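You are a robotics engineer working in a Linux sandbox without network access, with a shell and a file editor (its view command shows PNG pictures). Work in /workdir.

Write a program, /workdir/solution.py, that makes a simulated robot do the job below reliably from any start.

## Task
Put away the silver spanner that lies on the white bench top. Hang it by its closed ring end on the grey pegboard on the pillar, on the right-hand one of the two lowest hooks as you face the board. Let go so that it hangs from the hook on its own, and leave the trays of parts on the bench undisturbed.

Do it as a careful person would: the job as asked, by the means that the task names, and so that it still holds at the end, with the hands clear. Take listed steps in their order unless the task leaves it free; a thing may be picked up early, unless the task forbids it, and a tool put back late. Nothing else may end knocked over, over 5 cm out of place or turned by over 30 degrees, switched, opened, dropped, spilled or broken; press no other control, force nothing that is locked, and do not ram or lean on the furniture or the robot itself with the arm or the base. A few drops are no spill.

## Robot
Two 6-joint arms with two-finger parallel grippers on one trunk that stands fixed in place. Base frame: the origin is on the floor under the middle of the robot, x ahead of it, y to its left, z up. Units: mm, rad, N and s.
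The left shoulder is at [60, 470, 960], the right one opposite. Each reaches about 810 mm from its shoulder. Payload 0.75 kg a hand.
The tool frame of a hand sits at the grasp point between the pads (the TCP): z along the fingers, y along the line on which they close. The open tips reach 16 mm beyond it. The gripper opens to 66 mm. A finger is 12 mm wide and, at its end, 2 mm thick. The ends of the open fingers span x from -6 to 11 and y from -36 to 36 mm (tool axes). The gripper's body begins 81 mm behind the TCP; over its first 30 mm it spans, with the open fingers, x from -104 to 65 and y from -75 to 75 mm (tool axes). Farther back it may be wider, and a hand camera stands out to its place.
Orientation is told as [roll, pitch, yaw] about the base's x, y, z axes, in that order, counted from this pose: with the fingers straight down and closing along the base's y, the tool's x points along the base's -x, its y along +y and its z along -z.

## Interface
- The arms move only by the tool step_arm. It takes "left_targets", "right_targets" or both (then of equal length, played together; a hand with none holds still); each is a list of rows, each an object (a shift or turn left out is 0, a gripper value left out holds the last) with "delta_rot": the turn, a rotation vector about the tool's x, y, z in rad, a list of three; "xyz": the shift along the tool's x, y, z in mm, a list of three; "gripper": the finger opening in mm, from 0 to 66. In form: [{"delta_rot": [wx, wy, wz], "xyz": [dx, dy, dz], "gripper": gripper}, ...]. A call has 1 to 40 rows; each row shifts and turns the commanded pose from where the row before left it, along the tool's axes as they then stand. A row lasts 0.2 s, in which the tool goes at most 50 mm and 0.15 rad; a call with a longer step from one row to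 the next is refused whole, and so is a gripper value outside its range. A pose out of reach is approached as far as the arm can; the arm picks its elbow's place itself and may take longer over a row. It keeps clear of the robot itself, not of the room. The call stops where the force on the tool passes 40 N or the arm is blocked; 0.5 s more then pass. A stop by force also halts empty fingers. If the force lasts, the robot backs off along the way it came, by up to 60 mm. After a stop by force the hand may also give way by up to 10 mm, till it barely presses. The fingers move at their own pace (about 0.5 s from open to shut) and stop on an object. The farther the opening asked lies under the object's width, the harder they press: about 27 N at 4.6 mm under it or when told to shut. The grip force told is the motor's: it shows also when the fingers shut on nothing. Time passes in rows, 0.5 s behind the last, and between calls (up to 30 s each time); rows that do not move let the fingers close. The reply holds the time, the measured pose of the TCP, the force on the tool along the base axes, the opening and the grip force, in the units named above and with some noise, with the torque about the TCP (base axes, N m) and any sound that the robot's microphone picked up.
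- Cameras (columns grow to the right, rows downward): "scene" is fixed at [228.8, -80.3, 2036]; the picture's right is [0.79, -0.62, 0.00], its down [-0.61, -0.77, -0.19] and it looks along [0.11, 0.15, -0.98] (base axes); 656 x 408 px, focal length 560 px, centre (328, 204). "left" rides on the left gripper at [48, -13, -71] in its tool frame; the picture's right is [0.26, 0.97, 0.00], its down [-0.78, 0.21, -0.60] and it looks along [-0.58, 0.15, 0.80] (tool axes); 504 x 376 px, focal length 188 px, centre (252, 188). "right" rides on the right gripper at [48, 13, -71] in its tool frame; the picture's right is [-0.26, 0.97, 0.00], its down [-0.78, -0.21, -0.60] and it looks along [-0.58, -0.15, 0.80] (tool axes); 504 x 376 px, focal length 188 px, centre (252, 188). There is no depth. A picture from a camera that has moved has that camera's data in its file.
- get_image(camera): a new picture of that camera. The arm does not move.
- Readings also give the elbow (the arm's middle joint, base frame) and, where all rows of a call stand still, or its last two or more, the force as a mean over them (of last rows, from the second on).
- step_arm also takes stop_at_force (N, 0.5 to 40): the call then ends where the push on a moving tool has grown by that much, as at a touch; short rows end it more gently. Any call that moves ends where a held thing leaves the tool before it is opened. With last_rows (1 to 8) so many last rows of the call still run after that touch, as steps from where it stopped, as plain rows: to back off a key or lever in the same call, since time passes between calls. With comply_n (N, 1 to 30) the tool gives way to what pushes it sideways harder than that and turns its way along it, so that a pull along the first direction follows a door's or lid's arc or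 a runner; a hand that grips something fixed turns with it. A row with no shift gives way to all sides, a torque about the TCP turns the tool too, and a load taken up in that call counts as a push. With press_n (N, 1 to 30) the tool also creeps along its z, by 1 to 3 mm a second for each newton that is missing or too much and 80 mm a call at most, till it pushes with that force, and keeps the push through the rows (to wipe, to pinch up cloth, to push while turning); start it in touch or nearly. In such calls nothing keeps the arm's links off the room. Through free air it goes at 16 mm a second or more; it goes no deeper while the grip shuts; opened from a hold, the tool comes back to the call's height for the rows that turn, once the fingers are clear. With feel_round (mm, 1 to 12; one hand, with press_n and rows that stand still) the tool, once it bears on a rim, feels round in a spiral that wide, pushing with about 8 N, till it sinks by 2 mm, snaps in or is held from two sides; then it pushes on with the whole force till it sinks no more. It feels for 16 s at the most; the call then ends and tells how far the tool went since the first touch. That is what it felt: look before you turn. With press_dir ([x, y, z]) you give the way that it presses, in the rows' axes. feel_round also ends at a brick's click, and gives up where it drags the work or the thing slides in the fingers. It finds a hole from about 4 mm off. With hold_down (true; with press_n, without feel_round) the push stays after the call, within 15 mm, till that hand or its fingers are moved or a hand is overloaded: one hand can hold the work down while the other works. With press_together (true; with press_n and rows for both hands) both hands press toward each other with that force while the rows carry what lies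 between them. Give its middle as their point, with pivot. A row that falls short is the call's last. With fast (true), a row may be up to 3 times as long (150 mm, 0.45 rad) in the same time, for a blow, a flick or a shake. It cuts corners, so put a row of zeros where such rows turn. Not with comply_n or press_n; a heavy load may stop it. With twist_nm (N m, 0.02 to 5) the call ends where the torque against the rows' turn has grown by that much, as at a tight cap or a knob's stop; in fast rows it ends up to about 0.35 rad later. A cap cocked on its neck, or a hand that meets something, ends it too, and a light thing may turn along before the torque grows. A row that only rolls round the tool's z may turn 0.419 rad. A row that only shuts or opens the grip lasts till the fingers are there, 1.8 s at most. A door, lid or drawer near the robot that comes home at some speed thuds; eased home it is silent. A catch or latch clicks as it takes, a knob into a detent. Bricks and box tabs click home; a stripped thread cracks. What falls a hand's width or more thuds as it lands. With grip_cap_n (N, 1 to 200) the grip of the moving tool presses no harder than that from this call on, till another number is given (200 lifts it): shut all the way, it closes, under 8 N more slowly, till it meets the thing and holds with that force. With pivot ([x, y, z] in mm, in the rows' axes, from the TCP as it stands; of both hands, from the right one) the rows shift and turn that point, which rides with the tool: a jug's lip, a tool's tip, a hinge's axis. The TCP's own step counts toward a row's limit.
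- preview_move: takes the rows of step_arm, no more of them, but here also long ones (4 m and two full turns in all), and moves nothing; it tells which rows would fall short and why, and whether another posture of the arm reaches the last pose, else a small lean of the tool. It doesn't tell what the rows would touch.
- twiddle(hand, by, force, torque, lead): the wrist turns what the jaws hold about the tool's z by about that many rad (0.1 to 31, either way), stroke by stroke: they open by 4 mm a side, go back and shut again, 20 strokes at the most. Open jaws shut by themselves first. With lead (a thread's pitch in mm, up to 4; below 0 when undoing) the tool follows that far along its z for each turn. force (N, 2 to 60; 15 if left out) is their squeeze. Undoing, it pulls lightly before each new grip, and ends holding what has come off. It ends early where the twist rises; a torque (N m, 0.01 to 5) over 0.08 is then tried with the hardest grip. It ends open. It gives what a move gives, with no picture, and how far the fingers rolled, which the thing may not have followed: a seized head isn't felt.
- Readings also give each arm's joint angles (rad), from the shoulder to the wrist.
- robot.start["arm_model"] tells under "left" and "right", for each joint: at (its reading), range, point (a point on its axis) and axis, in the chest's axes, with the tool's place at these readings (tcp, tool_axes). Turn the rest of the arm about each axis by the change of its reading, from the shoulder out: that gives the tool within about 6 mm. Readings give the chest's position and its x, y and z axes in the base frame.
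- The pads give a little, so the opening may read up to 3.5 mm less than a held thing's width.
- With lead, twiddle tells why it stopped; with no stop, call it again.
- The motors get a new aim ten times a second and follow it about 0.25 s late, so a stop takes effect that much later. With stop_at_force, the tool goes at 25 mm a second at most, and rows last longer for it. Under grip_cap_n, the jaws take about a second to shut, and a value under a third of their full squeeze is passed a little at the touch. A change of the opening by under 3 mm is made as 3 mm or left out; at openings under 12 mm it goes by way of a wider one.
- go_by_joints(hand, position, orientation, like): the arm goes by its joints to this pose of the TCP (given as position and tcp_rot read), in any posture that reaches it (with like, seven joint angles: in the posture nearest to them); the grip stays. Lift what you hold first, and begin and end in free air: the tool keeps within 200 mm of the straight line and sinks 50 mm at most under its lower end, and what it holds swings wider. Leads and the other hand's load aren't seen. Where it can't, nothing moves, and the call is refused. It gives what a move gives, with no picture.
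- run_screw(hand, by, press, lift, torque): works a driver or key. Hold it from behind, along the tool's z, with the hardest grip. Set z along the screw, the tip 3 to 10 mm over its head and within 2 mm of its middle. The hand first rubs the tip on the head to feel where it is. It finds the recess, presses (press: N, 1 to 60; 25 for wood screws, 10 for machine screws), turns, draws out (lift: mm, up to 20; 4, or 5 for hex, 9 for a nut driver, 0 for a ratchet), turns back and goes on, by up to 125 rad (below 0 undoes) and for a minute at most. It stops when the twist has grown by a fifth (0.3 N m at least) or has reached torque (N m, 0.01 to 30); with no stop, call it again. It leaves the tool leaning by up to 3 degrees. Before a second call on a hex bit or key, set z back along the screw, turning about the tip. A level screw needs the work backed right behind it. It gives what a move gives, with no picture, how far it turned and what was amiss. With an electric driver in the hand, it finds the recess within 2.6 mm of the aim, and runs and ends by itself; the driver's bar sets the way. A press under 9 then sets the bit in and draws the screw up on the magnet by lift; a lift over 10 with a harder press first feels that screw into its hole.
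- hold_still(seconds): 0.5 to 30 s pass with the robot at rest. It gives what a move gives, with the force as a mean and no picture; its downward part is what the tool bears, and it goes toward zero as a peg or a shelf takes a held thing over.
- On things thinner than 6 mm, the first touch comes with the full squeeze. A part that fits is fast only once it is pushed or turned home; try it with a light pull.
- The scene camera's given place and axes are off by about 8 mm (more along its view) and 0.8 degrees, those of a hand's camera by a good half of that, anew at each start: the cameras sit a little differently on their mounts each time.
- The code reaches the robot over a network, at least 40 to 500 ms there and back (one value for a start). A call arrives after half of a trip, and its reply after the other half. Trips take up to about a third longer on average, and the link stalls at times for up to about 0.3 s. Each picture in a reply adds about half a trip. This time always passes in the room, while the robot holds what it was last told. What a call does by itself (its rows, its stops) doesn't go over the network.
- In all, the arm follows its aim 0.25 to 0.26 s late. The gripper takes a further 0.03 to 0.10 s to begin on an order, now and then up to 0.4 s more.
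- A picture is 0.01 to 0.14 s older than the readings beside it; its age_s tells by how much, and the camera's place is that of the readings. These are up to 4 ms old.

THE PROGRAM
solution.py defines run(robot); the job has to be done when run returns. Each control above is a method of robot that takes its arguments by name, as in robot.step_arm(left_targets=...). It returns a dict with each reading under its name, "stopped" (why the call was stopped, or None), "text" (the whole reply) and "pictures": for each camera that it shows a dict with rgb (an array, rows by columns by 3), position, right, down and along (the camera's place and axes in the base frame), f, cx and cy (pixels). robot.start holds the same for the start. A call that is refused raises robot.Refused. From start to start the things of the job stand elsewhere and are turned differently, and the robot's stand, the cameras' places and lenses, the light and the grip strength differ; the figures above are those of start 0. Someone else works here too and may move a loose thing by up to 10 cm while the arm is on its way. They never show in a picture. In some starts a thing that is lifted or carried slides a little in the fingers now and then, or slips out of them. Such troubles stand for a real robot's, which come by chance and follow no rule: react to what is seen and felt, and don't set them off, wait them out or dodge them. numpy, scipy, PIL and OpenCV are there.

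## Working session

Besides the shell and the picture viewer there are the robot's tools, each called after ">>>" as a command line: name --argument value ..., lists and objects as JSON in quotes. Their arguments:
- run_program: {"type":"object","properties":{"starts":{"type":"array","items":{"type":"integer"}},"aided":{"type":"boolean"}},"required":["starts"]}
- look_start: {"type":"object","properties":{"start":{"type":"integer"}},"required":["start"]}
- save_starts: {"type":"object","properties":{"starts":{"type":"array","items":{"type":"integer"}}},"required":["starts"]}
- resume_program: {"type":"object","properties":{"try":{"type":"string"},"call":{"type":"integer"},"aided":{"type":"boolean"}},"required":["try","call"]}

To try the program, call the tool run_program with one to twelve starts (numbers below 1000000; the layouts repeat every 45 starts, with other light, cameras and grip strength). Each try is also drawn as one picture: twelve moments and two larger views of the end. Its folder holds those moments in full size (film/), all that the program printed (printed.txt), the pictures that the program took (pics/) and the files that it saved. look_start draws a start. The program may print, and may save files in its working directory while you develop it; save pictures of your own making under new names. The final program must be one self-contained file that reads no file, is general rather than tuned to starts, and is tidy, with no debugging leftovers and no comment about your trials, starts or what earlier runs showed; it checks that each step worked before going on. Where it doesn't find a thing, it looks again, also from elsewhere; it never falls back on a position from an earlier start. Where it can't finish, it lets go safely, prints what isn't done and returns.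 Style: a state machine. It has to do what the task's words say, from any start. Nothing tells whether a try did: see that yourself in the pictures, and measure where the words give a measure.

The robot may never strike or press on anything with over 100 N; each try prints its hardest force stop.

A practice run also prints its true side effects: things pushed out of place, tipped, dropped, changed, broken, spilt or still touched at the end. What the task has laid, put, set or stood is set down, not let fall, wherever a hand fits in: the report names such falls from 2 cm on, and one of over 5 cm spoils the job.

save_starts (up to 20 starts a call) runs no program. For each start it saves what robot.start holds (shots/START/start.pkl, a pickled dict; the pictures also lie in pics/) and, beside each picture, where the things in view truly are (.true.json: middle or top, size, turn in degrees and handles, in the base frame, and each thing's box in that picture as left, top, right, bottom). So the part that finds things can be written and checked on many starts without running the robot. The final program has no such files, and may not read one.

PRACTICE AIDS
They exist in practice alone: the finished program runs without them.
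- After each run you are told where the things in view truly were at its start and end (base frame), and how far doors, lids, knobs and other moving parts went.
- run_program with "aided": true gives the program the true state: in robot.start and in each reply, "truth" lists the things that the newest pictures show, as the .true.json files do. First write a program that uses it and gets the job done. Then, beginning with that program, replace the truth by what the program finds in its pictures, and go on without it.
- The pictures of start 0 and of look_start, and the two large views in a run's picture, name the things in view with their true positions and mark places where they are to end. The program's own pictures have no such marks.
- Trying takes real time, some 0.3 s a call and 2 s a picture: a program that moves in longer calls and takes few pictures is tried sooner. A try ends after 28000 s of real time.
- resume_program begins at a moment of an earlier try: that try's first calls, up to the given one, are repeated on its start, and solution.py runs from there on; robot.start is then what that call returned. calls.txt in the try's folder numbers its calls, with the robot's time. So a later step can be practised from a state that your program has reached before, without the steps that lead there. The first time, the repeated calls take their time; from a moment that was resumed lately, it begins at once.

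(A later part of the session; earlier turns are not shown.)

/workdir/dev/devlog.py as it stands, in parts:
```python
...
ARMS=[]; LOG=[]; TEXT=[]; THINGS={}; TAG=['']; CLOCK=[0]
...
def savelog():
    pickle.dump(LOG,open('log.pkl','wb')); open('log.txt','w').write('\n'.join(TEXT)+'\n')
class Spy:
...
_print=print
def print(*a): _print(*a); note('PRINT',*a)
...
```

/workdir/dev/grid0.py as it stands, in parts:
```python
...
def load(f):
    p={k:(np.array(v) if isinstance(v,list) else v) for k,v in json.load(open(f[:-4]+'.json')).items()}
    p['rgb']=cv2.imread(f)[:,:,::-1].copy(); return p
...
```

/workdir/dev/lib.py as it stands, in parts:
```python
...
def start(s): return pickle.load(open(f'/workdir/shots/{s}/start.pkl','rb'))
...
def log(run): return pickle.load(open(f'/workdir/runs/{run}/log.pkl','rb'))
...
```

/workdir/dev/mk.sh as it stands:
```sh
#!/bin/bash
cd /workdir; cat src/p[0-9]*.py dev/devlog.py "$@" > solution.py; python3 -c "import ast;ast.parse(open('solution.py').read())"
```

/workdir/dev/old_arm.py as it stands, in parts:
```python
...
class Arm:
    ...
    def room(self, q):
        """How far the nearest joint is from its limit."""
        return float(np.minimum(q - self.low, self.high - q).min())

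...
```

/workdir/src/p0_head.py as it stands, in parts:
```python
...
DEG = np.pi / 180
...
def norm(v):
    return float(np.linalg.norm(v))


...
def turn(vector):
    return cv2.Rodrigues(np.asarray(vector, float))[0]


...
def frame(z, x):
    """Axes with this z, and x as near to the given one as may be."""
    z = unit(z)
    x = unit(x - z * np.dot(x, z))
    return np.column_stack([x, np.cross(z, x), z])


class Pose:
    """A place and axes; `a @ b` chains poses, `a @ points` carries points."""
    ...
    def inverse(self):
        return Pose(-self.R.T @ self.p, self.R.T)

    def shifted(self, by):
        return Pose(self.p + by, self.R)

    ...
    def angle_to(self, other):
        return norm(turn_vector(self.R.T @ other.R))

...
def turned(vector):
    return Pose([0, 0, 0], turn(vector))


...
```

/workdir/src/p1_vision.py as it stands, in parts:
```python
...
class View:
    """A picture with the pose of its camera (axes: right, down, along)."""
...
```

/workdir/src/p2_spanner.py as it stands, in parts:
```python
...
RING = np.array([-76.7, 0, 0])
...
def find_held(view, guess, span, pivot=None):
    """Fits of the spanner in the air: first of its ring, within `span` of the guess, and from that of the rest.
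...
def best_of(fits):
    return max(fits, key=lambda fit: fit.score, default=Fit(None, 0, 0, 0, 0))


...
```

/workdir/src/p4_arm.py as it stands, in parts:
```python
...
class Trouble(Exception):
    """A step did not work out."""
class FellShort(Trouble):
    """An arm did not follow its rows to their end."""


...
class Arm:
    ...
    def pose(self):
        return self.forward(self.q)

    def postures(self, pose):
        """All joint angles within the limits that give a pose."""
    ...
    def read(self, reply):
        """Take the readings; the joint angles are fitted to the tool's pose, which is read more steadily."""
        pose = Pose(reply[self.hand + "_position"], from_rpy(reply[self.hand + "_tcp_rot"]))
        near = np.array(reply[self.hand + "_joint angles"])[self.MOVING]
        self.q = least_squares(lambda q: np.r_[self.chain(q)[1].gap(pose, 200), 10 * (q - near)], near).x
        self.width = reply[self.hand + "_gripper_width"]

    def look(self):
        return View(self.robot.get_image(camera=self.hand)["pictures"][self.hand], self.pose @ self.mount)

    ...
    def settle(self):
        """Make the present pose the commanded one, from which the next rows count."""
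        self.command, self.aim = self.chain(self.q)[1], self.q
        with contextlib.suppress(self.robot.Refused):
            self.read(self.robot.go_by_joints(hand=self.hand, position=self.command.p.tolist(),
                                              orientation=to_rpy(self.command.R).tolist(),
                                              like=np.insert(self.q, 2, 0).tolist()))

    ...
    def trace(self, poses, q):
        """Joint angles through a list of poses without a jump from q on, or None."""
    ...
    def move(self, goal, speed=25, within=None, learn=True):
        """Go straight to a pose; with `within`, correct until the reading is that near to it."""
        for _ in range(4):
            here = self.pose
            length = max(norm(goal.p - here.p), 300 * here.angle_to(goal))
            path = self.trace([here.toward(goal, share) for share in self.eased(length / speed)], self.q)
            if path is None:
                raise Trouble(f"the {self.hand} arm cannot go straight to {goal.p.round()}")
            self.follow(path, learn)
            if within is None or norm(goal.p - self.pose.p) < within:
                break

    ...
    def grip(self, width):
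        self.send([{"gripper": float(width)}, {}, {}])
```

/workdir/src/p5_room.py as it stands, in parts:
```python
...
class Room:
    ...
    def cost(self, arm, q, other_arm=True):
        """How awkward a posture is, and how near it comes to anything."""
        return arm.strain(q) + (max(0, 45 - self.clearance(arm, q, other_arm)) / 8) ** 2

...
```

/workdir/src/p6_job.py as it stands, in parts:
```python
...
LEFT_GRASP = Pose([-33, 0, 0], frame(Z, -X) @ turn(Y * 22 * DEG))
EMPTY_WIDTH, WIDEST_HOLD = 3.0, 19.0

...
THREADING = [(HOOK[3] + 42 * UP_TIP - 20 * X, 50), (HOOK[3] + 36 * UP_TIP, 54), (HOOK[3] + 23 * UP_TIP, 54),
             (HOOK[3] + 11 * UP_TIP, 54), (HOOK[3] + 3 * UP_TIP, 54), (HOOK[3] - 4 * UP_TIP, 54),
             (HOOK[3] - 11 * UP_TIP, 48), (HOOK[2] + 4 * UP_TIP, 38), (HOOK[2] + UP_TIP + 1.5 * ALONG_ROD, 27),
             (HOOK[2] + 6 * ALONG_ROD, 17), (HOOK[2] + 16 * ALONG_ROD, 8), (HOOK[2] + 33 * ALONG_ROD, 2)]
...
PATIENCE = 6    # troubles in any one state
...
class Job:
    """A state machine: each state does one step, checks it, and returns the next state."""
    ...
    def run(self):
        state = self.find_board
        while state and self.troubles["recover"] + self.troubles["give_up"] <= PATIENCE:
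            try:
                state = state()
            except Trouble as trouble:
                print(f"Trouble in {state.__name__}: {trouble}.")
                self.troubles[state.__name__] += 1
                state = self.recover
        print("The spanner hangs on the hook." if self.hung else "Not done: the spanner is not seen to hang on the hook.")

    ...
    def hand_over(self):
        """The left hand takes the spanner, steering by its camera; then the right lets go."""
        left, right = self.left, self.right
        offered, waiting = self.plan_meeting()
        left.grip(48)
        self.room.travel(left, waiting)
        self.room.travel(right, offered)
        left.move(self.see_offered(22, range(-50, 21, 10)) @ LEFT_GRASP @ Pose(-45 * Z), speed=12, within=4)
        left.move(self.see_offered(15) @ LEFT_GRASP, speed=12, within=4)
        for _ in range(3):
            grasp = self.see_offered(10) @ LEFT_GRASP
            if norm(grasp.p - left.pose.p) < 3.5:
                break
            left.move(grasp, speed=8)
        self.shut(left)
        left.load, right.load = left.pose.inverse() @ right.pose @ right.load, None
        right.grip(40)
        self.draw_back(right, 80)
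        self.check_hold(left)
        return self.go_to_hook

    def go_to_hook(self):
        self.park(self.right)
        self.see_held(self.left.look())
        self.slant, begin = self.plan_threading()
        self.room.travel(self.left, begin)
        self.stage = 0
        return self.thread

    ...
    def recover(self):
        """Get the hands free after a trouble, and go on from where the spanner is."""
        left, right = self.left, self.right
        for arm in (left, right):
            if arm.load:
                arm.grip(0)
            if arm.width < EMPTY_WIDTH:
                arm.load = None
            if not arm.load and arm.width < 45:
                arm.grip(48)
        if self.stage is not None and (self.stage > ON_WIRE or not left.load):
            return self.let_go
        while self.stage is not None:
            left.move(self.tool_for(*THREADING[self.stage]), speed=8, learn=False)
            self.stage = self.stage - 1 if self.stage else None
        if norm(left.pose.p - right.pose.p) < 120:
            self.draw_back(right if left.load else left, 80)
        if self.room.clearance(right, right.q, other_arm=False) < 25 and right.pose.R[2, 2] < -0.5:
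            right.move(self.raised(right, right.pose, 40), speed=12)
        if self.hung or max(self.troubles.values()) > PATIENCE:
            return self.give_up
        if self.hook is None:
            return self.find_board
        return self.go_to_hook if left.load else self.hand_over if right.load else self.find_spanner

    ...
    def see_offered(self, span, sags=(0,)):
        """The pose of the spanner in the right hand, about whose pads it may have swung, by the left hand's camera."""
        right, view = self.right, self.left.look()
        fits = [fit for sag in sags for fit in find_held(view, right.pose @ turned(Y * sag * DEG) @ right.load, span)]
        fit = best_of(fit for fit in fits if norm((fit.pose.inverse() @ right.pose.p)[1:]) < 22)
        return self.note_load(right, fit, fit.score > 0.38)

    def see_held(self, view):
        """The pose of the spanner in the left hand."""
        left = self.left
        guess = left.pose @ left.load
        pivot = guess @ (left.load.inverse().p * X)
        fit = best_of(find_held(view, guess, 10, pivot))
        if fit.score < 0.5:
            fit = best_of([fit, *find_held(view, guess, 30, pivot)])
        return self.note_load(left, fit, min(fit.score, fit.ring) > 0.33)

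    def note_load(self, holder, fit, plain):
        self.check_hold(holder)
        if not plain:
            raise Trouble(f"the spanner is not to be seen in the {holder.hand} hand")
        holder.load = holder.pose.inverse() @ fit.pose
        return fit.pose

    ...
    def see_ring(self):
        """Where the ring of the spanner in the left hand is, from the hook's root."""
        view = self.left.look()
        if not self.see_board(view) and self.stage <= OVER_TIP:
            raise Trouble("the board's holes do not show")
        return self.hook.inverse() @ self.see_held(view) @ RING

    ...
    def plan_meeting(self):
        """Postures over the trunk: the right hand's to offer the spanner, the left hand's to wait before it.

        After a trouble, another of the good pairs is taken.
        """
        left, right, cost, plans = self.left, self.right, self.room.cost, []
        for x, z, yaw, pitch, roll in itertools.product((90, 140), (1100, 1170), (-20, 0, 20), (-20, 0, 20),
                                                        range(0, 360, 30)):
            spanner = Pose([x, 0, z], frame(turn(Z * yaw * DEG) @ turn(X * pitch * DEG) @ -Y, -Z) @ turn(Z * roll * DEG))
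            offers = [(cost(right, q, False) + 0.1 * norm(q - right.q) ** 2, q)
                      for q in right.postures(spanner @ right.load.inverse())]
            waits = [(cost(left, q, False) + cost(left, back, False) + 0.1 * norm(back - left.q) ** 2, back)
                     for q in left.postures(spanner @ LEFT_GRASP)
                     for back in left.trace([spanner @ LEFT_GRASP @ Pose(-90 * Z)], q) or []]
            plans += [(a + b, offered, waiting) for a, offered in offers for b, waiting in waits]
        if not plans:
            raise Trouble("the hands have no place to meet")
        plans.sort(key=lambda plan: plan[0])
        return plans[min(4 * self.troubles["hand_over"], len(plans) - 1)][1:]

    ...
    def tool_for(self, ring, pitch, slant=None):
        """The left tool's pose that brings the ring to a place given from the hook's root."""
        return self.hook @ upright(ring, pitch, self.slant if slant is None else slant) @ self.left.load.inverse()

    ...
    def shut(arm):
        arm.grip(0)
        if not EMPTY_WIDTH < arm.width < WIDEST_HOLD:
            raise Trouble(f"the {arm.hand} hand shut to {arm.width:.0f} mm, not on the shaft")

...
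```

```bash
cd /workdir && cat > dev/t25.py <<'EOF'
exec(open('dev/lib.py').read())
from multiprocessing import Pool
def case(d):
    Lg=pickle.load(open(d+'/log.pkl','rb')); es=[e for e in Lg if e['tag']=='hand_over']
    if len(es)<3: return ''
    e=es[0]; v=View(e['pic'],Pose(*e['cam'])); (rp,rl),=e['other']; rp=Pose(*rp); load=Pose(*rl); last=Pose(*es[2]['fits'][0][:2]) if d[5:8]!='046' else Pose(*es[1]['fits'][0][:2])
    out=[f"ringoff {(last.R.T@(last@RING-rp@load@RING)).round()}"]
    for span,sags in ((22,range(-50,21,10)),(30,range(-48,25,12))):
        t=time.time()
        fits=[fit for sag in sags for fit in find_held(v,rp@turned(Y*sag*DEG)@load,span)]
        f=best_of(fit for fit in fits if norm((fit.pose.inverse()@rp.p)[1:])<27)
        wrong=best_of(fit for fit in fits if norm((fit.pose.inverse()@rp.p)[1:])<27 and norm(fit.pose@RING-last@RING)>20)
        out.append(f"| s{f.score:.2f} wrong {wrong.score:.2f} d{norm((f.pose@LEFT_GRASP).p-(last@LEFT_GRASP).p):.0f} a{f.pose.angle_to(last)/DEG:.0f} {time.time()-t:.0f}s")
    return d[5:]+' '+' '.join(out)
if __name__=='__main__':
    ds=sorted(d for a in sys.argv[1:] for d in glob.glob(f'runs/{a}_*'))
    with Pool(2) as P:
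        for r in P.imap(case,ds):
            if r: print(r,flush=True)
EOF
python3 dev/t25.py 040 041 046
```

```text
040_start0 ringoff [-3. -0. -5.] | s0.46 wrong 0.41 d8 a9 3s | s0.46 wrong 0.30 d8 a9 2s
040_start11 ringoff [ 8. -0.  0.] | s0.53 wrong 0.43 d4 a1 3s | s0.53 wrong 0.42 d4 a1 2s
040_start14 ringoff [-3. -1.  1.] | s0.51 wrong 0.45 d1 a1 3s | s0.51 wrong 0.45 d2 a2 2s
040_start15 ringoff [  1.  -6. -32.] | s0.49 wrong 0.36 d1 a0 3s | s0.49 wrong 0.36 d1 a0 2s
040_start16 ringoff [-2.  3. -3.] | s0.42 wrong 0.42 d12 a14 3s | s0.42 wrong 0.31 d10 a12 3s
040_start17 ringoff [ 3. -3.  6.] | s0.45 wrong 0.43 d7 a8 2s | s0.45 wrong 0.43 d7 a8 2s
040_start19 ringoff [ -7.  -3. -21.] | s0.47 wrong 0.39 d3 a1 3s | s0.48 wrong 0.39 d4 a2 3s
040_start22 ringoff [-2. -0.  3.] | s0.53 wrong 0.44 d5 a3 2s | s0.54 wrong 0.44 d5 a3 2s
040_start23 ringoff [-4.  7.  7.] | s0.56 wrong 0.41 d3 a2 3s | s0.56 wrong 0.35 d3 a2 3s
040_start24 ringoff [-6. -8.  6.] | s0.51 wrong 0.32 d7 a4 3s | s0.51 wrong 0.34 d7 a4 3s
040_start25 ringoff [-4. -4. 15.] | s0.48 wrong 0.46 d5 a3 3s | s0.48 wrong 0.33 d5 a3 2s
040_start27 ringoff [ 3. -0.  5.] | s0.49 wrong 0.43 d11 a8 3s | s0.49 wrong 0.43 d11 a8 2s
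041_start10 ringoff [-5. -3. -8.] | s0.46 wrong 0.46 d2 a0 2s | s0.46 wrong 0.46 d2 a1 2s
041_start13 ringoff [ -6. -19.  16.] | s0.53 wrong 0.30 d4 a2 3s | s0.53 wrong 0.29 d4 a2 3s
041_start18 ringoff [-2. -3. 11.] | s0.50 wrong 0.43 d3 a4 2s | s0.50 wrong 0.43 d3 a4 3s
041_start20 ringoff [-4. -3. -9.] | s0.48 wrong 0.41 d4 a0 3s | s0.48 wrong 0.30 d4 a0 3s
041_start26 ringoff [-2. -2.  1.] | s0.49 wrong 0.46 d5 a7 2s | s0.49 wrong 0.46 d5 a7 3s
041_start28 ringoff [-1. -9.  3.] | s0.45 wrong 0.28 d8 a0 3s | s0.45 wrong 0.37 d13 a11 2s
041_start29 ringoff [ 9. -1.  8.] | s0.50 wrong 0.41 d3 a2 2s | s0.50 wrong 0.41 d3 a2 3s
041_start3 ringoff [ 0. -2. -1.] | s0.48 wrong 0.45 d4 a2 2s | s0.48 wrong 0.46 d4 a2 2s
041_start7 ringoff [ -2.  -3. -30.] | s0.55 wrong 0.43 d3 a3 2s | s0.55 wrong 0.43 d3 a2 2s
041_start8 ringoff [ 3.  2. -8.] | s0.51 wrong 0.43 d4 a3 2s | s0.51 wrong 0.43 d4 a3 2s
041_start9 ringoff [ 1. -7.  4.] | s0.51 wrong 0.31 d11 a11 3s | s0.51 wrong 0.30 d11 a11 2s
046_start1 ringoff [-6.  8.  2.] | s0.57 wrong 0.39 d1 a2 2s | s0.57 wrong 0.39 d1 a2 2s
046_start12 ringoff [-6. 11. -3.] | s0.60 wrong 0.40 d1 a3 2s | s0.60 wrong 0.43 d1 a3 2s
046_start2 ringoff [-1.  1.  3.] | s0.54 wrong 0.33 d2 a1 3s | s0.54 wrong 0.33 d2 a1 2s
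046_start21 ringoff [-6. -1.  2.] | s0.56 wrong 0.40 d4 a3 3s | s0.56 wrong 0.40 d3 a2 2s
046_start4 ringoff [-13.  -4. -49.] | s0.58 wrong 0.23 d3 a1 3s | s0.58 wrong 0.32 d3 a1 2s
046_start45 ringoff [-1.  5. -1.] | s0.62 wrong 0.42 d2 a3 3s | s0.62 wrong 0.42 d2 a3 2s
046_start5 ringoff [-27.  16. -79.] | s0.57 wrong 0.44 d8 a2 3s | s0.57 wrong 0.53 d7 a2 3s
046_start50 ringoff [-23.  11. -75.] | s0.52 wrong 0.31 d5 a3 3s | s0.52 wrong 0.41 d5 a4 2s
046_start53 ringoff [-1.  2. -2.] | s0.58 wrong 0.35 d2 a3 3s | s0.58 wrong 0.35 d2 a3 2s
046_start54 ringoff [ -8.  -2. -27.] | s0.54 wrong 0.32 d1 a3 3s | s0.54 wrong 0.33 d1 a3 3s
046_start6 ringoff [ -5.  -0. -17.] | s0.59 wrong 0.37 d1 a3 3s | s0.59 wrong 0.37 d1 a3 3s
046_start66 ringoff [-8. -4. -1.] | s0.58 wrong 0.41 d1 a2 3s | s0.58 wrong 0.42 d1 a2 2s
```

```bash
cd /workdir && python3 - <<'EOF'
s=open('src/p6_job.py').read()
def rep(a,b):
    global s
    assert s.count(a)==1,(a,s.count(a)); s=s.replace(a,b)
rep("self.see_offered(22, range(-50, 21, 10))","self.see_offered(28, range(-48, 25, 12))")
rep("grasp = self.see_offered(10) @ LEFT_GRASP","grasp = self.see_held(right, left.look()) @ LEFT_GRASP")
rep("right.pose.p)[1:]) < 22)","right.pose.p)[1:]) < 27)")
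rep("self.see_held(self.left.look())","self.see_held(self.left, self.left.look())")
rep("self.see_held(view) @ RING","self.see_held(self.left, view) @ RING")
rep('''    def see_held(self, view):
        """The pose of the spanner in the left hand."""
        left = self.left
        guess = left.pose @ left.load
        pivot = guess @ (left.load.inverse().p * X)
''','''    def see_held(self, holder, view):
        """The pose of the spanner in a hand, from a close view of its ring and from where the pads have it."""
        guess = holder.pose @ holder.load
        pivot = guess @ (holder.load.inverse().p * X)
''')
rep("return self.note_load(left, fit, min(","return self.note_load(holder, fit, min(")
rep('''        while self.stage is not None:
            left.move(self.tool_for(*THREADING[self.stage]), speed=8, learn=False)
''','''        while self.stage is not None:
            with contextlib.suppress(FellShort):
                left.move(self.tool_for(*THREADING[self.stage]), speed=8, learn=False)
''')
rep('''        while state and self.troubles["recover"] + self.troubles["give_up"] <= PATIENCE:
''','''        while state and self.troubles["give_up"] < 3:
''')
rep('''                state = self.recover
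''','''                state = self.recover if self.troubles["recover"] <= PATIENCE else self.give_up
''')
rep("EMPTY_WIDTH, WIDEST_HOLD = 3.0, 19.0","EMPTY_WIDTH = 3.0\nSHAFT_WIDTHS = 7.8, 19.0    # as the gripper reads them")
rep("if not EMPTY_WIDTH < arm.width < WIDEST_HOLD:","if not SHAFT_WIDTHS[0] < arm.width < SHAFT_WIDTHS[1]:")
open('src/p6_job.py','w').write(s)
s=open('src/p4_arm.py').read()
rep('raise Trouble(f"the {self.hand} arm cannot go straight','raise FellShort(f"the {self.hand} arm cannot go straight')
rep('"""An arm did not follow its rows to their end."""','"""An arm did not or cannot follow a way to its end."""')
open('src/p4_arm.py','w').write(s)
EOF
dev/mk.sh; sed -n '/def recover/,/def give_up/p' src/p6_job.py
```

```text
    def recover(self):
        """Get the hands free after a trouble, and go on from where the spanner is."""
        left, right = self.left, self.right
        for arm in (left, right):
            if arm.load:
                arm.grip(0)
            if arm.width < EMPTY_WIDTH:
                arm.load = None
            if not arm.load and arm.width < 45:
                arm.grip(48)
        if self.stage is not None and (self.stage > ON_WIRE or not left.load):
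            return self.let_go
        while self.stage is not None:
            with contextlib.suppress(FellShort):
                left.move(self.tool_for(*THREADING[self.stage]), speed=8, learn=False)
            self.stage = self.stage - 1 if self.stage else None
        if norm(left.pose.p - right.pose.p) < 120:
            self.draw_back(right if left.load else left, 80)
        if self.room.clearance(right, right.q, other_arm=False) < 25 and right.pose.R[2, 2] < -0.5:
            right.move(self.raised(right, right.pose, 40), speed=12)
        if self.hung or max(self.troubles.values()) > PATIENCE:
            return self.give_up
        if self.hook is None:
            return self.find_board
        return self.go_to_hook if left.load else self.hand_over if right.load else self.find_spanner

    def give_up(self):
```

```bash
cd /workdir && python3 - <<'EOF'
s=open('src/p6_job.py').read()
a=s.index('        left, right, cost, plans = self.left')
b=s.index('        if not plans:\n            raise Trouble("the hands have no place')
s=s[:a]+'''        def approaches(arm, pose):
            return [(self.room.cost(arm, q, False) + self.room.cost(arm, back, False) + 0.1 * norm(q - arm.q) ** 2, q, back)
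                    for q in arm.postures(pose) for back in arm.trace([pose @ Pose(-90 * Z)], q) or []]

        plans, leans = [], (-20, 0, 20)
        for x, z, yaw, pitch, roll in itertools.product((90, 140), (1100, 1170), leans, leans, range(0, 360, 30)):
            bore = turn(Z * yaw * DEG) @ turn(X * pitch * DEG) @ -Y
            spanner = Pose([x, 0, z], frame(bore, -Z) @ turn(Z * roll * DEG))
            offers = approaches(self.right, spanner @ self.right.load.inverse())
            plans += [(a + b, offered, waiting) for b, _, waiting in approaches(self.left, spanner @ LEFT_GRASP)
                      for a, offered, _ in offers]
'''+s[b:]
open('src/p6_job.py','w').write(s)
EOF
n=$(grep -n "== pick_up" runs/046_start4/log.txt | head -1 | cut -d: -f1); sed -n "$n,$((n+24))p" runs/046_start4/log.txt | cut -c1-200; n=$(grep -n "== pick_up" runs/046_start50/log.txt | head -1 | cut -d: -f1); sed -n "$((n+10)),$((n+26))p" runs/046_start50/log.txt | cut -c1-200;  n=$(grep -n "left the tool" runs/046_start5/log.txt | head -1 | cut -d: -f1); sed -n "$((n-6)),$((n+10))p" runs/046_start5/log.txt | cut -c1-200
```

```text
[149] == pick_up
[149]    plan_touch 0.01 [ 0.35  0.41  1.66 -0.07  1.06  0.27]
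[152]    grip right 52 52.1
[154]   mv r 6 [ 472. -321.  867.] err [-1.5  0.2 -1.5] [ 0.1  0.4 -0.1] q [ 0.35  0.41  1.66 -0.06  1.06  0.27] lag [-3. 36.  5.  0. -0. -4.] F [18.  7. -2.] w 52.1
[154] look 18 right pick_up [525.0, -327.0, 803.0] 180.0 2
[154]    follow_lying [ 516.6 -318.5  802.6] -179 [0.61 0.73 0.46 0.62]
[156]   mv r 7 [ 478. -319.  831.] err [-2.2 -0.3  0.2] [-0.1  0.7  0.4] q [ 0.35  0.49  1.66 -0.06  0.99  0.28] lag [ -3.   5.   4.   3.  13. -11.] F [-9. -3.  4.] w 52.1
[156] look 19 right pick_up [525.0, -327.0, 803.0] 180.0 2
[156]    follow_lying [ 517.1 -318.8  801.3] -179 [0.65 0.82 0.49 0.64]
[159]   mv r 10 [ 478. -319.  804.] err [3.  1.7 1.4] [ 0.4 -0.9 -0.4] q [ 0.35  0.54  1.68 -0.07  0.89  0.29] lag [-2.  2.  3.  4. -1. -3.] F [4. 1. 6.] w 52.1
[159] look 20 right pick_up [525.0, -327.0, 803.0] 180.0 2
[159]    follow_lying [ 518.  -318.5  800.9] -179 [0.64 0.8  0.47 0.66]
[161]    grip right 0 14.2
[163]   mv r 7 [ 481. -318.  836.] err [2.3 0.9 0.1] [ 0.1 -0.2  0.2] q [ 0.35  0.48  1.65 -0.07  0.97  0.29] lag [ -2.  40.  21.   3. -11.  -6.] F [ -2.  -1. -10.] w 14.5
[166]    settle right [ 0.31  0.63  1.21 -0.07  1.27  0.24]
[166]   mv r 7 [ 553. -317.  886.] err [ 0.7 -0.6 -0.3] [-0.4  0.5 -0. ] q [ 0.31  0.63  1.21 -0.07  1.27  0.24] lag [-0.  6.  1.  1. -0. -0.] F [0. 0. 4.] w 0.0
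[166] PRINT Trouble in pick_up: the right arm was stopped in row 8 (right hand): the held thing left the tool; the commanded pose is now the measured one.
[166] == recover
[168]    grip right 0 0.0
[169]    grip right 48 48.5
[169] == find_spanner
[171]    grip right 66 66.0
[173]   mv r 5 [ 512. -340.  957.] err [ 1.1  0.2 -1.3] [-0.2  0.1 -0.3] q [0.25 0.55 1.12 0.03 1.64 0.18] lag [ 3. 47. 15. -6. -9.  5.] F [-2.  0. -8.] w 66.0
[173] look 21 right find_spanner [570.0, -344.0, 804.0] 179.0 1
[173]    find_lying [ 561.1 -333.8  804.1] -179 [0.48 0.49 0.43 0.61] | [ 629.9 -234.   800.5] 20 [0.16 0.95 0.08 0.08] |
[222]   mv r 10 [ 441. -231.  807.] err [ 0.6 -1.6  0.7] [-0.2 -0.3  0.6] q [0.57 0.54 1.66 0.06 0.93 0.5 ] lag [ 3.  1.  2. -1.  0. -3.] F [2. 1. 6.] w 51.8
[222] look 19 right pick_up [475.0, -220.0, 803.0] -178.0 2
[222]    follow_lying [ 479.5 -230.   803.6] -178 [0.63 0.8  0.43 0.66]
[224]    grip right 0 15.8
[226]   mv r 7 [ 442. -233.  839.] err [-0.8 -0.7 -3.3] [-0.2  0.3 -0.1] q [0.57 0.49 1.64 0.06 1.01 0.5 ] lag [ 1. 43. 12.  0. -8.  0.] F [  3.   1. -10.] w 15.6
[230]    settle right [0.5  0.6  1.31 0.06 1.24 0.44]
[230]   mv r 7 [ 513. -234.  885.] err [-11.9   0.6 -13.3] [-0.3  0.4 -0.1] q [0.5  0.6  1.31 0.06 1.24 0.44] lag [-0.  4.  3. -0. -4. -0.] F [ 1. -0.  5.] w 0.0
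[230] PRINT Trouble in pick_up: the right arm was stopped in row 6 (right hand): the held thing left the tool; the commanded pose is now the measured one.
[230] == recover
[231]    grip right 0 0.0
[233]    grip right 48 48.2
[233] == find_spanner
[234]    grip right 66 66.0
[236]   mv r 5 [ 480. -251.  957.] err [-0.3 -1.  -1.9] [0.  0.2 0.2] q [0.42 0.54 1.15 0.22 1.62 0.34] lag [  2.  43.  17.  -2. -10.  -2.] F [-0.  1. -8.] w 66.0
[236] look 20 right find_spanner [493.0, -221.0, 803.0] -176.0 1
[236]    find_lying [ 501.4 -234.8  805.8] -177 [0.53 0.48 0.45 0.85] | [ 589.7 -131.9  804.1] -156 [0.16 0.83 0.14 0.09] |
[236]    see_inset 36.21
[140]   mv r 2 [ 560. -222.  813.] err [-0.   0.   3.2] [ 0.1 -0.1  0.2] q [ 0.42  0.78  1.18  0.22  1.05 -1.12] lag [-3. -4.  6.  3.  1. -3.] F [13.  5. 12.] w 52.6
[140] look 11 right slide_to_edge [553.0, -211.0, 804.0] 83.0 1
[140]    follow_lying [ 556.7 -231.7  806. ] 82 [0.54 0.57 0.   0.51]
[142]    grip right 0 13.0
[151]    settle right [ 0.53  0.66  1.38  0.06  1.1  -2.02]
[151]   mv r 44 [ 491. -221.  811.] err [-0.8  2.2  8.8] [ -0.3   0.2 -36.5] q [ 0.53  0.66  1.38  0.06  1.1  -2.02] lag [ 1.  4.  2. -0. -3.  0.] F [0. 0. 5.] w 0.0
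[151] PRINT Trouble in slide_to_edge: the right arm was stopped in row 31 (right hand): the held thing left the tool; the commanded pose is now the measured one.
[151] == recover
[152]    grip right 48 47.9
[155]   mv r 7 [ 481. -226.  858.] err [ 0.8  0.8 -0.5] [ 0.2 -0.1 -0. ] q [ 0.53  0.58  1.4   0.06  1.18 -2.02] lag [-1. 42.  4. -0. -8.  0.] F [15.  8. -5.] w 47.9
[155] == find_spanner
[156]    grip right 66 65.9
[160]   mv r 15 [ 521. -236.  955.] err [2.  1.4 4. ] [ 0.5 -0.2 -0.1] q [ 0.6   0.5   1.22 -0.27  1.33 -0.76] lag [-5. 43.  9.  7. -2. -3.] F [13. 10. -1.] w 65.9
[160] look 12 right find_spanner [494.0, -202.0, 803.0] 144.0 1
[160]    find_lying [ 501.7 -212.9  804.2] 144 [0.27 0.52 0.45 0.19] | [ 521.3 -194.6  801.3] 123 [0.19 0.21 0.47 0.2 ] |
[166]   mv r 14 [ 479. -263. 1079.] err [-1.1 -0.6  1.8] [ 0.  -0.2  0. ] q [ 0.46  0.17  1.3   0.07  1.39 -0.04] lag [ 1. 37.  2. -2. -2. -3.] F [16.  9.  6.] w 65.9
[166] look 13 right find_spanner [494.0, -202.0, 803.0] 144.0 1
```

```bash
cd /workdir && grep -E " 16[0-9]\.[0-9] s" runs/046_start4/calls.txt; cat > dev/x32.py <<'EOF'
def run(robot):
    st=pickle.load(open('/workdir/shots/4/start.pkl','rb'))
    spy=Spy(robot); now=robot.start; spy.start=st
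    job=Job(spy); ARMS[:]=[job.left,job.right]
    r=job.right
    for a in ARMS: a.read(now)
    r.settle()
    try:
        for k in range(9):
            r.look(); sp=[t for t in spy.last['truth'] if t['name']=='spanner'][0]
            _print(k,r.pose.p,r.width,sp['centre'],sp['yaw'],sp['tilt'],sp['foot_top_z'])
            r.move(r.pose.shifted([12,0,9]),speed=8)
    except Trouble as e: _print(e)
    r.look(); savelog()
EOF
dev/mk.sh dev/x32.py
```

```text
81 161.0 s step_arm
82 163.2 s step_arm
83 165.7 s step_arm
84 166.5 s go_by_joints
85 167.7 s step_arm
86 169.3 s step_arm
```

>>> resume_program --try "046_start4" --call 82 --aided true

```text
start 4: the program ran to its end; ended at 180 s after 20 calls; force stops 0; side effects: spanner is still touched; picture: runs/047_start4/film.png
truly, at the start (base frame, mm): spanner middle [586.0, -263.0, 804.0], turned 151.0 degrees; bottom right pegboard hook top [429.0, 141.0, 1227.0], turned -90.0 degrees
truly, at the end (base frame, mm): spanner middle [623.0, -325.0, 875.0], turned -177.0 degrees; bottom right pegboard hook top [429.0, 141.0, 1227.0], turned -90.0 degrees; unlocked pin housing middle [811.0, -297.0, 815.0], turned -87.0 degrees; unlocked pin housing middle [810.0, -203.0, 815.0], turned -94.0 degrees; parts tray middle [840.0, -250.0, 808.0], turned -90.0 degrees; unpressed network jack middle [840.0, -443.0, 813.0], turned -94.0 degrees; unlocked pin housing middle [871.0, -298.0, 815.0], turned -94.0 degrees; parts tray middle [840.0, -490.0, 808.0], turned -90.0 degrees; unlocked pin housing middle [870.0, -203.0, 815.0], turned -90.0 degrees; unpressed network jack middle [841.0, -537.0, 813.0], turned -87.0 degrees; machine fan switch middle [682.0, -10.0, 1255.0], turned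 to -0.0 degrees (shut 0.0, open 90.0)
truly, parts that move: machine fan switch turns from 0 (shut) to 90 (open) degrees: -0 at the start, -0 to -0 on the way, -0 at the end
0 [ 488.1 -323.2  835.8] 14.5 [526.0, -326.0, 828.0] -180.0 4 [817.0, 839.0]
1 [ 497.9 -323.7  841.9] 14.5 [536.0, -327.0, 834.0] -180.0 5 [822.0, 846.0]
2 [ 508.6 -323.6  850.1] 14.5 [547.0, -326.0, 842.0] -180.0 5 [830.0, 854.0]
3 [ 520.5 -324.1  858.7] 14.5 [559.0, -326.0, 851.0] -179.0 5 [839.0, 862.0]
4 [ 532.6 -324.1  866.2] 14.9 [566.0, -326.0, 837.0] -179.0 23 [799.0, 876.0]
5 [ 545.  -323.4  874.4] 14.9 [577.0, -325.0, 843.0] -178.0 27 [799.0, 886.0]
6 [ 557.1 -324.2  884. ] 14.9 [589.0, -326.0, 851.0] -178.0 28 [806.0, 897.0]
7 [ 568.7 -323.4  892.4] 14.9 [600.0, -325.0, 859.0] -178.0 29 [813.0, 906.0]
8 [ 580.9 -323.5  902. ] 14.9 [612.0, -325.0, 868.0] -178.0 30 [820.0, 916.0]
```

```bash
cd /workdir && cat > dev/x33.py <<'EOF'
FAULTS={(579,-403):'A',(535,-173):'B',(651,-341):'C',(612,-288):'A',(627,-312):'B',(614,-308):'C',(602,-368):'D',(671,-333):'E',(533,-288):'F',(640,-242):'G',(584,-78):'B',(593,-192):'H'}
STATE={}
def once(k):
    if STATE.get('f')==k and not STATE.get('done'): STATE['done']=1; print('FAULT',k); return True
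def drop(arm):
    arm.grip(40); arm.grip(0); raise Trouble('forced drop')
_pm=Job.plan_meeting
def pm(self):
    if once('A'): drop(self.right)
    if STATE.get('f')=='D': raise Trouble('forced')
    return _pm(self)
Job.plan_meeting=pm
_so=Job.see_offered
def so(self,*a):
    if once('B'): drop(self.right)
    return _so(self,*a)
Job.see_offered=so
_pt=Job.plan_threading
def pt(self):
    if once('C'): drop(self.left)
    if STATE.get('f')=='E': raise Trouble('forced')
    return _pt(self)
Job.plan_threading=pt
_lr=Job.lead_ring
def lr(self,stage):
    r=_lr(self,stage)
    if stage==6 and once('F'): drop(self.left)
    if stage==6 and once('G'): raise Trouble('forced')
    if stage==7 and once('H'): raise Trouble('forced')
    return r
Job.lead_ring=lr
_run=run
def run(robot):
    c=[t for t in robot.start['truth'] if t['name']=='spanner'][0]['centre']
    STATE['f']=FAULTS.get((int(c[0]),int(c[1]))); _run(robot)
EOF
dev/mk.sh dev/x33.py
```

```text
(no output)
```

>>> run_program --starts '[46,47,48,52,51,98,99,57,111,65,63,90]' --aided true

```text
start 46: the program ran to its end; ended at 586 s after 224 calls; force stops 0; side effects: spanner on the floor; spanner was dropped, not set down; picture: runs/048_start46/film.png
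truly, at the start (base frame, mm): spanner middle [579.0, -403.0, 804.0], turned -152.0 degrees; bottom right pegboard hook top [429.0, 91.0, 1227.0], turned -90.0 degrees
truly, at the end (base frame, mm): spanner middle [514.0, -69.0, 4.0], turned 19.0 degrees; bottom right pegboard hook top [429.0, 91.0, 1227.0], turned -90.0 degrees
truly, parts that move: machine fan switch turns from 0 (shut) to 90 (open) degrees: -0 at the start, -0 to -0 on the way, -0 at the end; aisle fan switch turns from 0 (shut) to 90 (open) degrees: 0 at the start, 0 to 0 on the way, 0 at the end
Trouble in slide_to_edge: the spanner is no longer where it lay.
FAULT A
Trouble in hand_over: forced drop.
Trouble in pick_up: the right arm was stopped in row 20 (right hand): the held thing left the tool; the commanded pose is now the measured one.
Trouble in find_spanner: the spanner is not to be seen.
Trouble in find_spanner: the spanner is not to be seen.
Trouble in find_spanner: the spanner is not to be seen.
Trouble in find_spanner: the spanner is not to be seen.
Trouble in find_spanner: the spanner is not to be seen.
Trouble in find_spanner: the spanner is not to be seen.
Trouble in find_spanner: the spanner is not to be seen.
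Not done: the spanner is not seen to hang on the hook.
find_boar find_hook find_span slide_to_ recover find_span slide_to_ find_span slide_to_ find_span pick_up hand_over recover find_span pick_up recover find_span recover find_span recover find_span recover find_span recover find_span recover find_span recover find_span recover give_up t=586

start 47: the program ran to its end; ended at 312 s after 140 calls; force stops 0; side effects: spanner is still touched; picture: runs/048_start47/film.png
truly, at the start (base frame, mm): spanner middle [535.0, -173.0, 804.0], turned 85.0 degrees; bottom right pegboard hook top [379.0, 191.0, 1227.0], turned -90.0 degrees
truly, at the end (base frame, mm): spanner middle [130.0, 12.0, 836.0], turned -11.0 degrees; bottom right pegboard hook top [379.0, 191.0, 1227.0], turned -90.0 degrees
truly, parts that move: machine fan switch turns from 0 (shut) to 90 (open) degrees: -0 at the start, -0 to -0 on the way, -0 at the end
FAULT B
Trouble in hand_over: forced drop.
Trouble in pick_up: the right hand finds no ground.
Trouble in find_spanner: the bench's edge is not to be seen.
Trouble in find_spanner: the bench's edge is not to be seen.
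Trouble in find_spanner: the bench's edge is not to be seen.
Trouble in find_spanner: the bench's edge is not to be seen.
Trouble in find_spanner: the bench's edge is not to be seen.
Trouble in find_spanner: the bench's edge is not to be seen.
Trouble in find_spanner: the bench's edge is not to be seen.
Not done: the spanner is not seen to hang on the hook.
find_boar find_hook find_span slide_to_ find_span slide_to_ find_span pick_up hand_over recover find_span pick_up recover find_span recover find_span recover find_span recover find_span recover find_span recover find_span recover find_span recover give_up t=312

start 48: the program ran to its end; ended at 650 s after 232 calls; force stops 0; side effects: spanner on the floor; picture: runs/048_start48/film.png
truly, at the start (base frame, mm): spanner middle [651.0, -341.0, 804.0], turned 57.0 degrees; bottom right pegboard hook top [429.0, 141.0, 1227.0], turned -90.0 degrees
truly, at the end (base frame, mm): spanner middle [393.0, 119.0, 4.0], turned 40.0 degrees; bottom right pegboard hook top [429.0, 141.0, 1227.0], turned -90.0 degrees
truly, parts that move: machine fan switch turns from 0 (shut) to 90 (open) degrees: -0 at the start, -0 to -0 on the way, -0 at the end; aisle fan switch turns from 0 (shut) to 90 (open) degrees: 0 at the start, 0 to 0 on the way, 0 at the end; arbor press ram slides from 0 (shut) to 86 (open) mm: -0 at the start, -0 to -0 on the way, -0 at the end
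Trouble in slide_to_edge: the spanner is no longer where it lay.
Trouble in slide_to_edge: the right arm was stopped in row 32 (right hand): the held thing left the tool; the commanded pose is now the measured one.
FAULT C
Trouble in go_to_hook: forced drop.
Trouble in find_spanner: the spanner is not to be seen.
Trouble in find_spanner: the spanner is not to be seen.
Trouble in find_spanner: the spanner is not to be seen.
Trouble in find_spanner: the spanner is not to be seen.
Trouble in find_spanner: the spanner is not to be seen.
Trouble in find_spanner: the spanner is not to be seen.
Trouble in find_spanner: the spanner is not to be seen.
Not done: the spanner is not seen to hang on the hook.
find_boar find_hook find_span slide_to_ recover find_span slide_to_ recover find_span slide_to_ find_span slide_to_ find_span pick_up hand_over go_to_hoo recover find_span recover find_span recover find_span recover find_span recover find_span recover find_span recover find_span recover give_up t=650

start 52: the program ran to its end; ended at 333 s after 163 calls; force stops 0; side effects: none; picture: runs/048_start52/film.png
truly, at the start (base frame, mm): spanner middle [612.0, -288.0, 804.0], turned 152.0 degrees; bottom right pegboard hook top [429.0, 91.0, 1227.0], turned -90.0 degrees
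truly, at the end (base frame, mm): spanner middle [435.0, 92.0, 1144.0], turned 168.0 degrees; bottom right pegboard hook top [429.0, 91.0, 1227.0], turned -90.0 degrees
truly, parts that move: machine fan switch turns from 0 (shut) to 90 (open) degrees: -0 at the start, -0 to -0 on the way, -0 at the end
FAULT A
Trouble in hand_over: forced drop.
The spanner hangs on the hook.
find_boar find_hook find_span slide_to_ find_span slide_to_ find_span pick_up hand_over recover find_span pick_up hand_over go_to_hoo thread lower_on_ let_go check_han t=333

start 51: the program ran to its end; ended at 568 s after 190 calls; force stops 0; side effects: spanner on the floor; picture: runs/048_start51/film.png
truly, at the start (base frame, mm): spanner middle [627.0, -312.0, 804.0], turned 152.0 degrees; bottom right pegboard hook top [429.0, 41.0, 1227.0], turned -90.0 degrees
truly, at the end (base frame, mm): spanner middle [392.0, 62.0, 12.0], turned -129.0 degrees; bottom right pegboard hook top [429.0, 41.0, 1227.0], turned -90.0 degrees
truly, parts that move: machine fan switch turns from 0 (shut) to 90 (open) degrees: -0 at the start, -0 to -0 on the way, -0 at the end; air press left button slides from 0 (shut) to 4 (open) mm: -0 at the start, -0 to -0 on the way, -0 at the end; arbor press ram slides from 0 (shut) to 86 (open) mm: -0 at the start, -0 to -0 on the way, -0 at the end
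FAULT B
Trouble in hand_over: forced drop.
Trouble in find_spanner: the spanner is not to be seen.
Trouble in find_spanner: the spanner is not to be seen.
Trouble in find_spanner: the spanner is not to be seen.
Trouble in find_spanner: the spanner is not to be seen.
Trouble in find_spanner: the spanner is not to be seen.
Trouble in find_spanner: the spanner is not to be seen.
Trouble in find_spanner: the spanner is not to be seen.
Not done: the spanner is not seen to hang on the hook.
find_boar find_hook find_span slide_to_ find_span slide_to_ find_span pick_up hand_over recover find_span recover find_span recover find_span recover find_span recover find_span recover find_span recover find_span recover give_up t=568

start 98: the program ran to its end; ended at 638 s after 204 calls; force stops 0; side effects: spanner on the floor; picture: runs/048_start98/film.png
truly, at the start (base frame, mm): spanner middle [614.0, -308.0, 804.0], turned 116.0 degrees; bottom right pegboard hook top [429.0, 41.0, 1227.0], turned -90.0 degrees
truly, at the end (base frame, mm): spanner middle [329.0, 98.0, 4.0], turned 11.0 degrees; bottom right pegboard hook top [429.0, 41.0, 1227.0], turned -90.0 degrees
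truly, parts that move: machine fan switch turns from 0 (shut) to 90 (open) degrees: -0 at the start, -0 to -0 on the way, -0 at the end; air press left button slides from 0 (shut) to 4 (open) mm: -0 at the start, -0 to -0 on the way, -0 at the end; arbor press ram slides from 0 (shut) to 86 (open) mm: -0 at the start, -0 to -0 on the way, -0 at the end; air press power switch turns from 0 (shut) to 90 (open) degrees: 0 at the start, 0 to 0 on the way, 0 at the end; arbor press lever turns from 0 (shut) to 100 (open) degrees: -0 at the start, -0 to -0 on the way, -0 at the end
FAULT C
Trouble in go_to_hook: forced drop.
Trouble in find_spanner: the spanner is not to be seen.
Trouble in find_spanner: the spanner is not to be seen.
Trouble in find_spanner: the spanner is not to be seen.
Trouble in find_spanner: the spanner is not to be seen.
Trouble in find_spanner: the spanner is not to be seen.
Trouble in find_spanner: the spanner is not to be seen.
Trouble in find_spanner: the spanner is not to be seen.
Not done: the spanner is not seen to hang on the hook.
find_boar find_hook find_span slide_to_ find_span slide_to_ find_span pick_up hand_over go_to_hoo recover find_span recover find_span recover find_span recover find_span recover find_span recover find_span recover find_span recover give_up t=637

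start 99: the program ran to its end; ended at 241 s after 102 calls; force stops 0; side effects: none; picture: runs/048_start99/film.png
truly, at the start (base frame, mm): spanner middle [602.0, -368.0, 804.0], turned -113.0 degrees; bottom right pegboard hook top [429.0, 141.0, 1227.0], turned -90.0 degrees
truly, at the end (base frame, mm): spanner middle [564.0, -357.0, 804.0], turned 62.0 degrees; bottom right pegboard hook top [429.0, 141.0, 1227.0], turned -90.0 degrees; unlocked pin housing middle [811.0, -297.0, 815.0], turned -87.0 degrees; unlocked pin housing middle [810.0, -203.0, 815.0], turned -94.0 degrees; parts tray middle [840.0, -250.0, 808.0], turned -90.0 degrees; unpressed network jack middle [840.0, -443.0, 813.0], turned -94.0 degrees; unlocked pin housing middle [871.0, -298.0, 815.0], turned -94.0 degrees; parts tray middle [840.0, -490.0, 808.0], turned -90.0 degrees; unlocked pin housing middle [870.0, -203.0, 815.0], turned -90.0 degrees; unpressed network jack middle [841.0, -537.0, 813.0], turned -87.0 degrees; machine fan switch middle [682.0, -10.0, 1255.0], turned to -0.0 degrees (shut 0.0, open 90.0)
truly, parts that move: machine fan switch turns from 0 (shut) to 90 (open) degrees: -0 at the start, -0 to -0 on the way, -0 at the end; aisle fan switch turns from 0 (shut) to 90 (open) degrees: 0 at the start, 0 to 0 on the way, 0 at the end
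Trouble in hand_over: forced.
Trouble in hand_over: forced.
Trouble in hand_over: forced.
Trouble in hand_over: forced.
Trouble in hand_over: forced.
Trouble in hand_over: forced.
Trouble in hand_over: forced.
Not done: the spanner is not seen to hang on the hook.
find_boar find_hook find_span slide_to_ find_span slide_to_ find_span pick_up hand_over recover hand_over recover hand_over recover hand_over recover hand_over recover hand_over recover hand_over recover give_up t=241

start 57: the program ran to its end; ended at 299 s after 127 calls; force stops 0; side effects: spanner is still touched; picture: runs/048_start57/film.png
truly, at the start (base frame, mm): spanner middle [671.0, -333.0, 804.0], turned 155.0 degrees; bottom right pegboard hook top [429.0, 141.0, 1227.0], turned -90.0 degrees
truly, at the end (base frame, mm): spanner middle [45.0, 120.0, 837.0], turned -101.0 degrees; bottom right pegboard hook top [429.0, 141.0, 1227.0], turned -90.0 degrees
truly, parts that move: machine fan switch turns from 0 (shut) to 90 (open) degrees: -0 at the start, -0 to -0 on the way, -0 at the end; aisle fan switch turns from 0 (shut) to 90 (open) degrees: 0 at the start, 0 to 0 on the way, 0 at the end
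Trouble in go_to_hook: forced.
Trouble in go_to_hook: forced.
Trouble in go_to_hook: forced.
Trouble in go_to_hook: forced.
Trouble in go_to_hook: forced.
Trouble in go_to_hook: forced.
Trouble in go_to_hook: forced.
Not done: the spanner is not seen to hang on the hook.
find_boar find_hook find_span slide_to_ find_span slide_to_ find_span pick_up hand_over go_to_hoo recover go_to_hoo recover go_to_hoo recover go_to_hoo recover go_to_hoo recover go_to_hoo recover go_to_hoo recover give_up t=298

start 111: the program ran to its end; ended at 262 s after 120 calls; force stops 0; side effects: none; picture: runs/048_start111/film.png
truly, at the start (base frame, mm): spanner middle [533.0, -288.0, 804.0], turned 99.0 degrees; bottom right pegboard hook top [429.0, 141.0, 1227.0], turned -90.0 degrees
truly, at the end (base frame, mm): spanner middle [444.0, 142.0, 1144.0], turned 168.0 degrees; bottom right pegboard hook top [429.0, 141.0, 1227.0], turned -90.0 degrees
truly, parts that move: machine fan switch turns from 0 (shut) to 90 (open) degrees: -0 at the start, -0 to -0 on the way, -0 at the end
FAULT F
Trouble in thread: forced drop.
The spanner hangs on the hook.
find_boar find_hook find_span slide_to_ find_span slide_to_ find_span pick_up hand_over go_to_hoo thread recover let_go check_han t=262

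start 65: the program ran to its end; ended at 366 s after 153 calls; force stops 0; side effects: none; picture: runs/048_start65/film.png
truly, at the start (base frame, mm): spanner middle [640.0, -242.0, 804.0], turned 134.0 degrees; bottom right pegboard hook top [429.0, 141.0, 1227.0], turned -90.0 degrees
truly, at the end (base frame, mm): spanner middle [432.0, 142.0, 1145.0], turned 160.0 degrees; bottom right pegboard hook top [429.0, 141.0, 1227.0], turned -90.0 degrees; machine fan switch middle [682.0, -10.0, 1255.0], turned to -0.0 degrees (shut 0.0, open 90.0)
truly, parts that move: machine fan switch turns from 0 (shut) to 90 (open) degrees: -0 at the start, -0 to -0 on the way, -0 at the end; aisle fan switch turns from 0 (shut) to 90 (open) degrees: 0 at the start, 0 to 0 on the way, 0 at the end
FAULT G
Trouble in thread: forced.
The spanner hangs on the hook.
find_boar find_hook find_span slide_to_ find_span slide_to_ find_span pick_up hand_over go_to_hoo thread recover go_to_hoo thread lower_on_ let_go check_han t=366

start 63: the program ran to its end; ended at 487 s after 221 calls; force stops 0; side effects: none; picture: runs/048_start63/film.png
truly, at the start (base frame, mm): spanner middle [584.0, -78.0, 804.0], turned 142.0 degrees; bottom right pegboard hook top [379.0, 191.0, 1227.0], turned -90.0 degrees
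truly, at the end (base frame, mm): spanner middle [381.0, 191.0, 1145.0], turned -139.0 degrees; bottom right pegboard hook top [379.0, 191.0, 1227.0], turned -90.0 degrees; machine fan switch middle [632.0, 40.0, 1255.0], turned to -0.0 degrees (shut 0.0, open 90.0)
truly, parts that move: machine fan switch turns from 0 (shut) to 90 (open) degrees: -0 at the start, -0 to -0 on the way, -0 at the end; air press left button slides from 0 (shut) to 4 (open) mm: -0 at the start, -0 to -0 on the way, -0 at the end; arbor press ram slides from 0 (shut) to 86 (open) mm: -0 at the start, -0 to -0 on the way, -0 at the end; air press power switch turns from 0 (shut) to 90 (open) degrees: 0 at the start, 0 to 0 on the way, 0 at the end
FAULT B
Trouble in hand_over: forced drop.
Trouble in pick_up: the spanner is no longer where it lay.
Trouble in pick_up: the right hand finds no ground.
Trouble in pick_up: the right arm cannot get to [505.  15. 941.].
The spanner hangs on the hook.
find_boar find_hook find_span slide_to_ pull_clos find_span slide_to_ find_span slide_to_ find_span pick_up hand_over recover find_span pick_up recover find_span pick_up recover find_span pick_up recover hand_over go_to_hoo thread lower_on_ let_go check_han t=487

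start 90: the program ran to its end; ended at 271 s after 124 calls; force stops 0; side effects: none; picture: runs/048_start90/film.png
truly, at the start (base frame, mm): spanner middle [593.0, -192.0, 804.0], turned -20.0 degrees; bottom right pegboard hook top [429.0, 141.0, 1227.0], turned -90.0 degrees
truly, at the end (base frame, mm): spanner middle [432.0, 142.0, 1145.0], turned 167.0 degrees; bottom right pegboard hook top [429.0, 141.0, 1227.0], turned -90.0 degrees; machine fan switch middle [682.0, -10.0, 1255.0], turned to -0.0 degrees (shut 0.0, open 90.0)
truly, parts that move: machine fan switch turns from 0 (shut) to 90 (open) degrees: -0 at the start, -0 to -0 on the way, -0 at the end
FAULT H
Trouble in thread: forced.
The spanner hangs on the hook.
find_boar find_hook find_span slide_to_ find_span slide_to_ find_span pick_up hand_over go_to_hoo thread recover let_go check_han t=271
```

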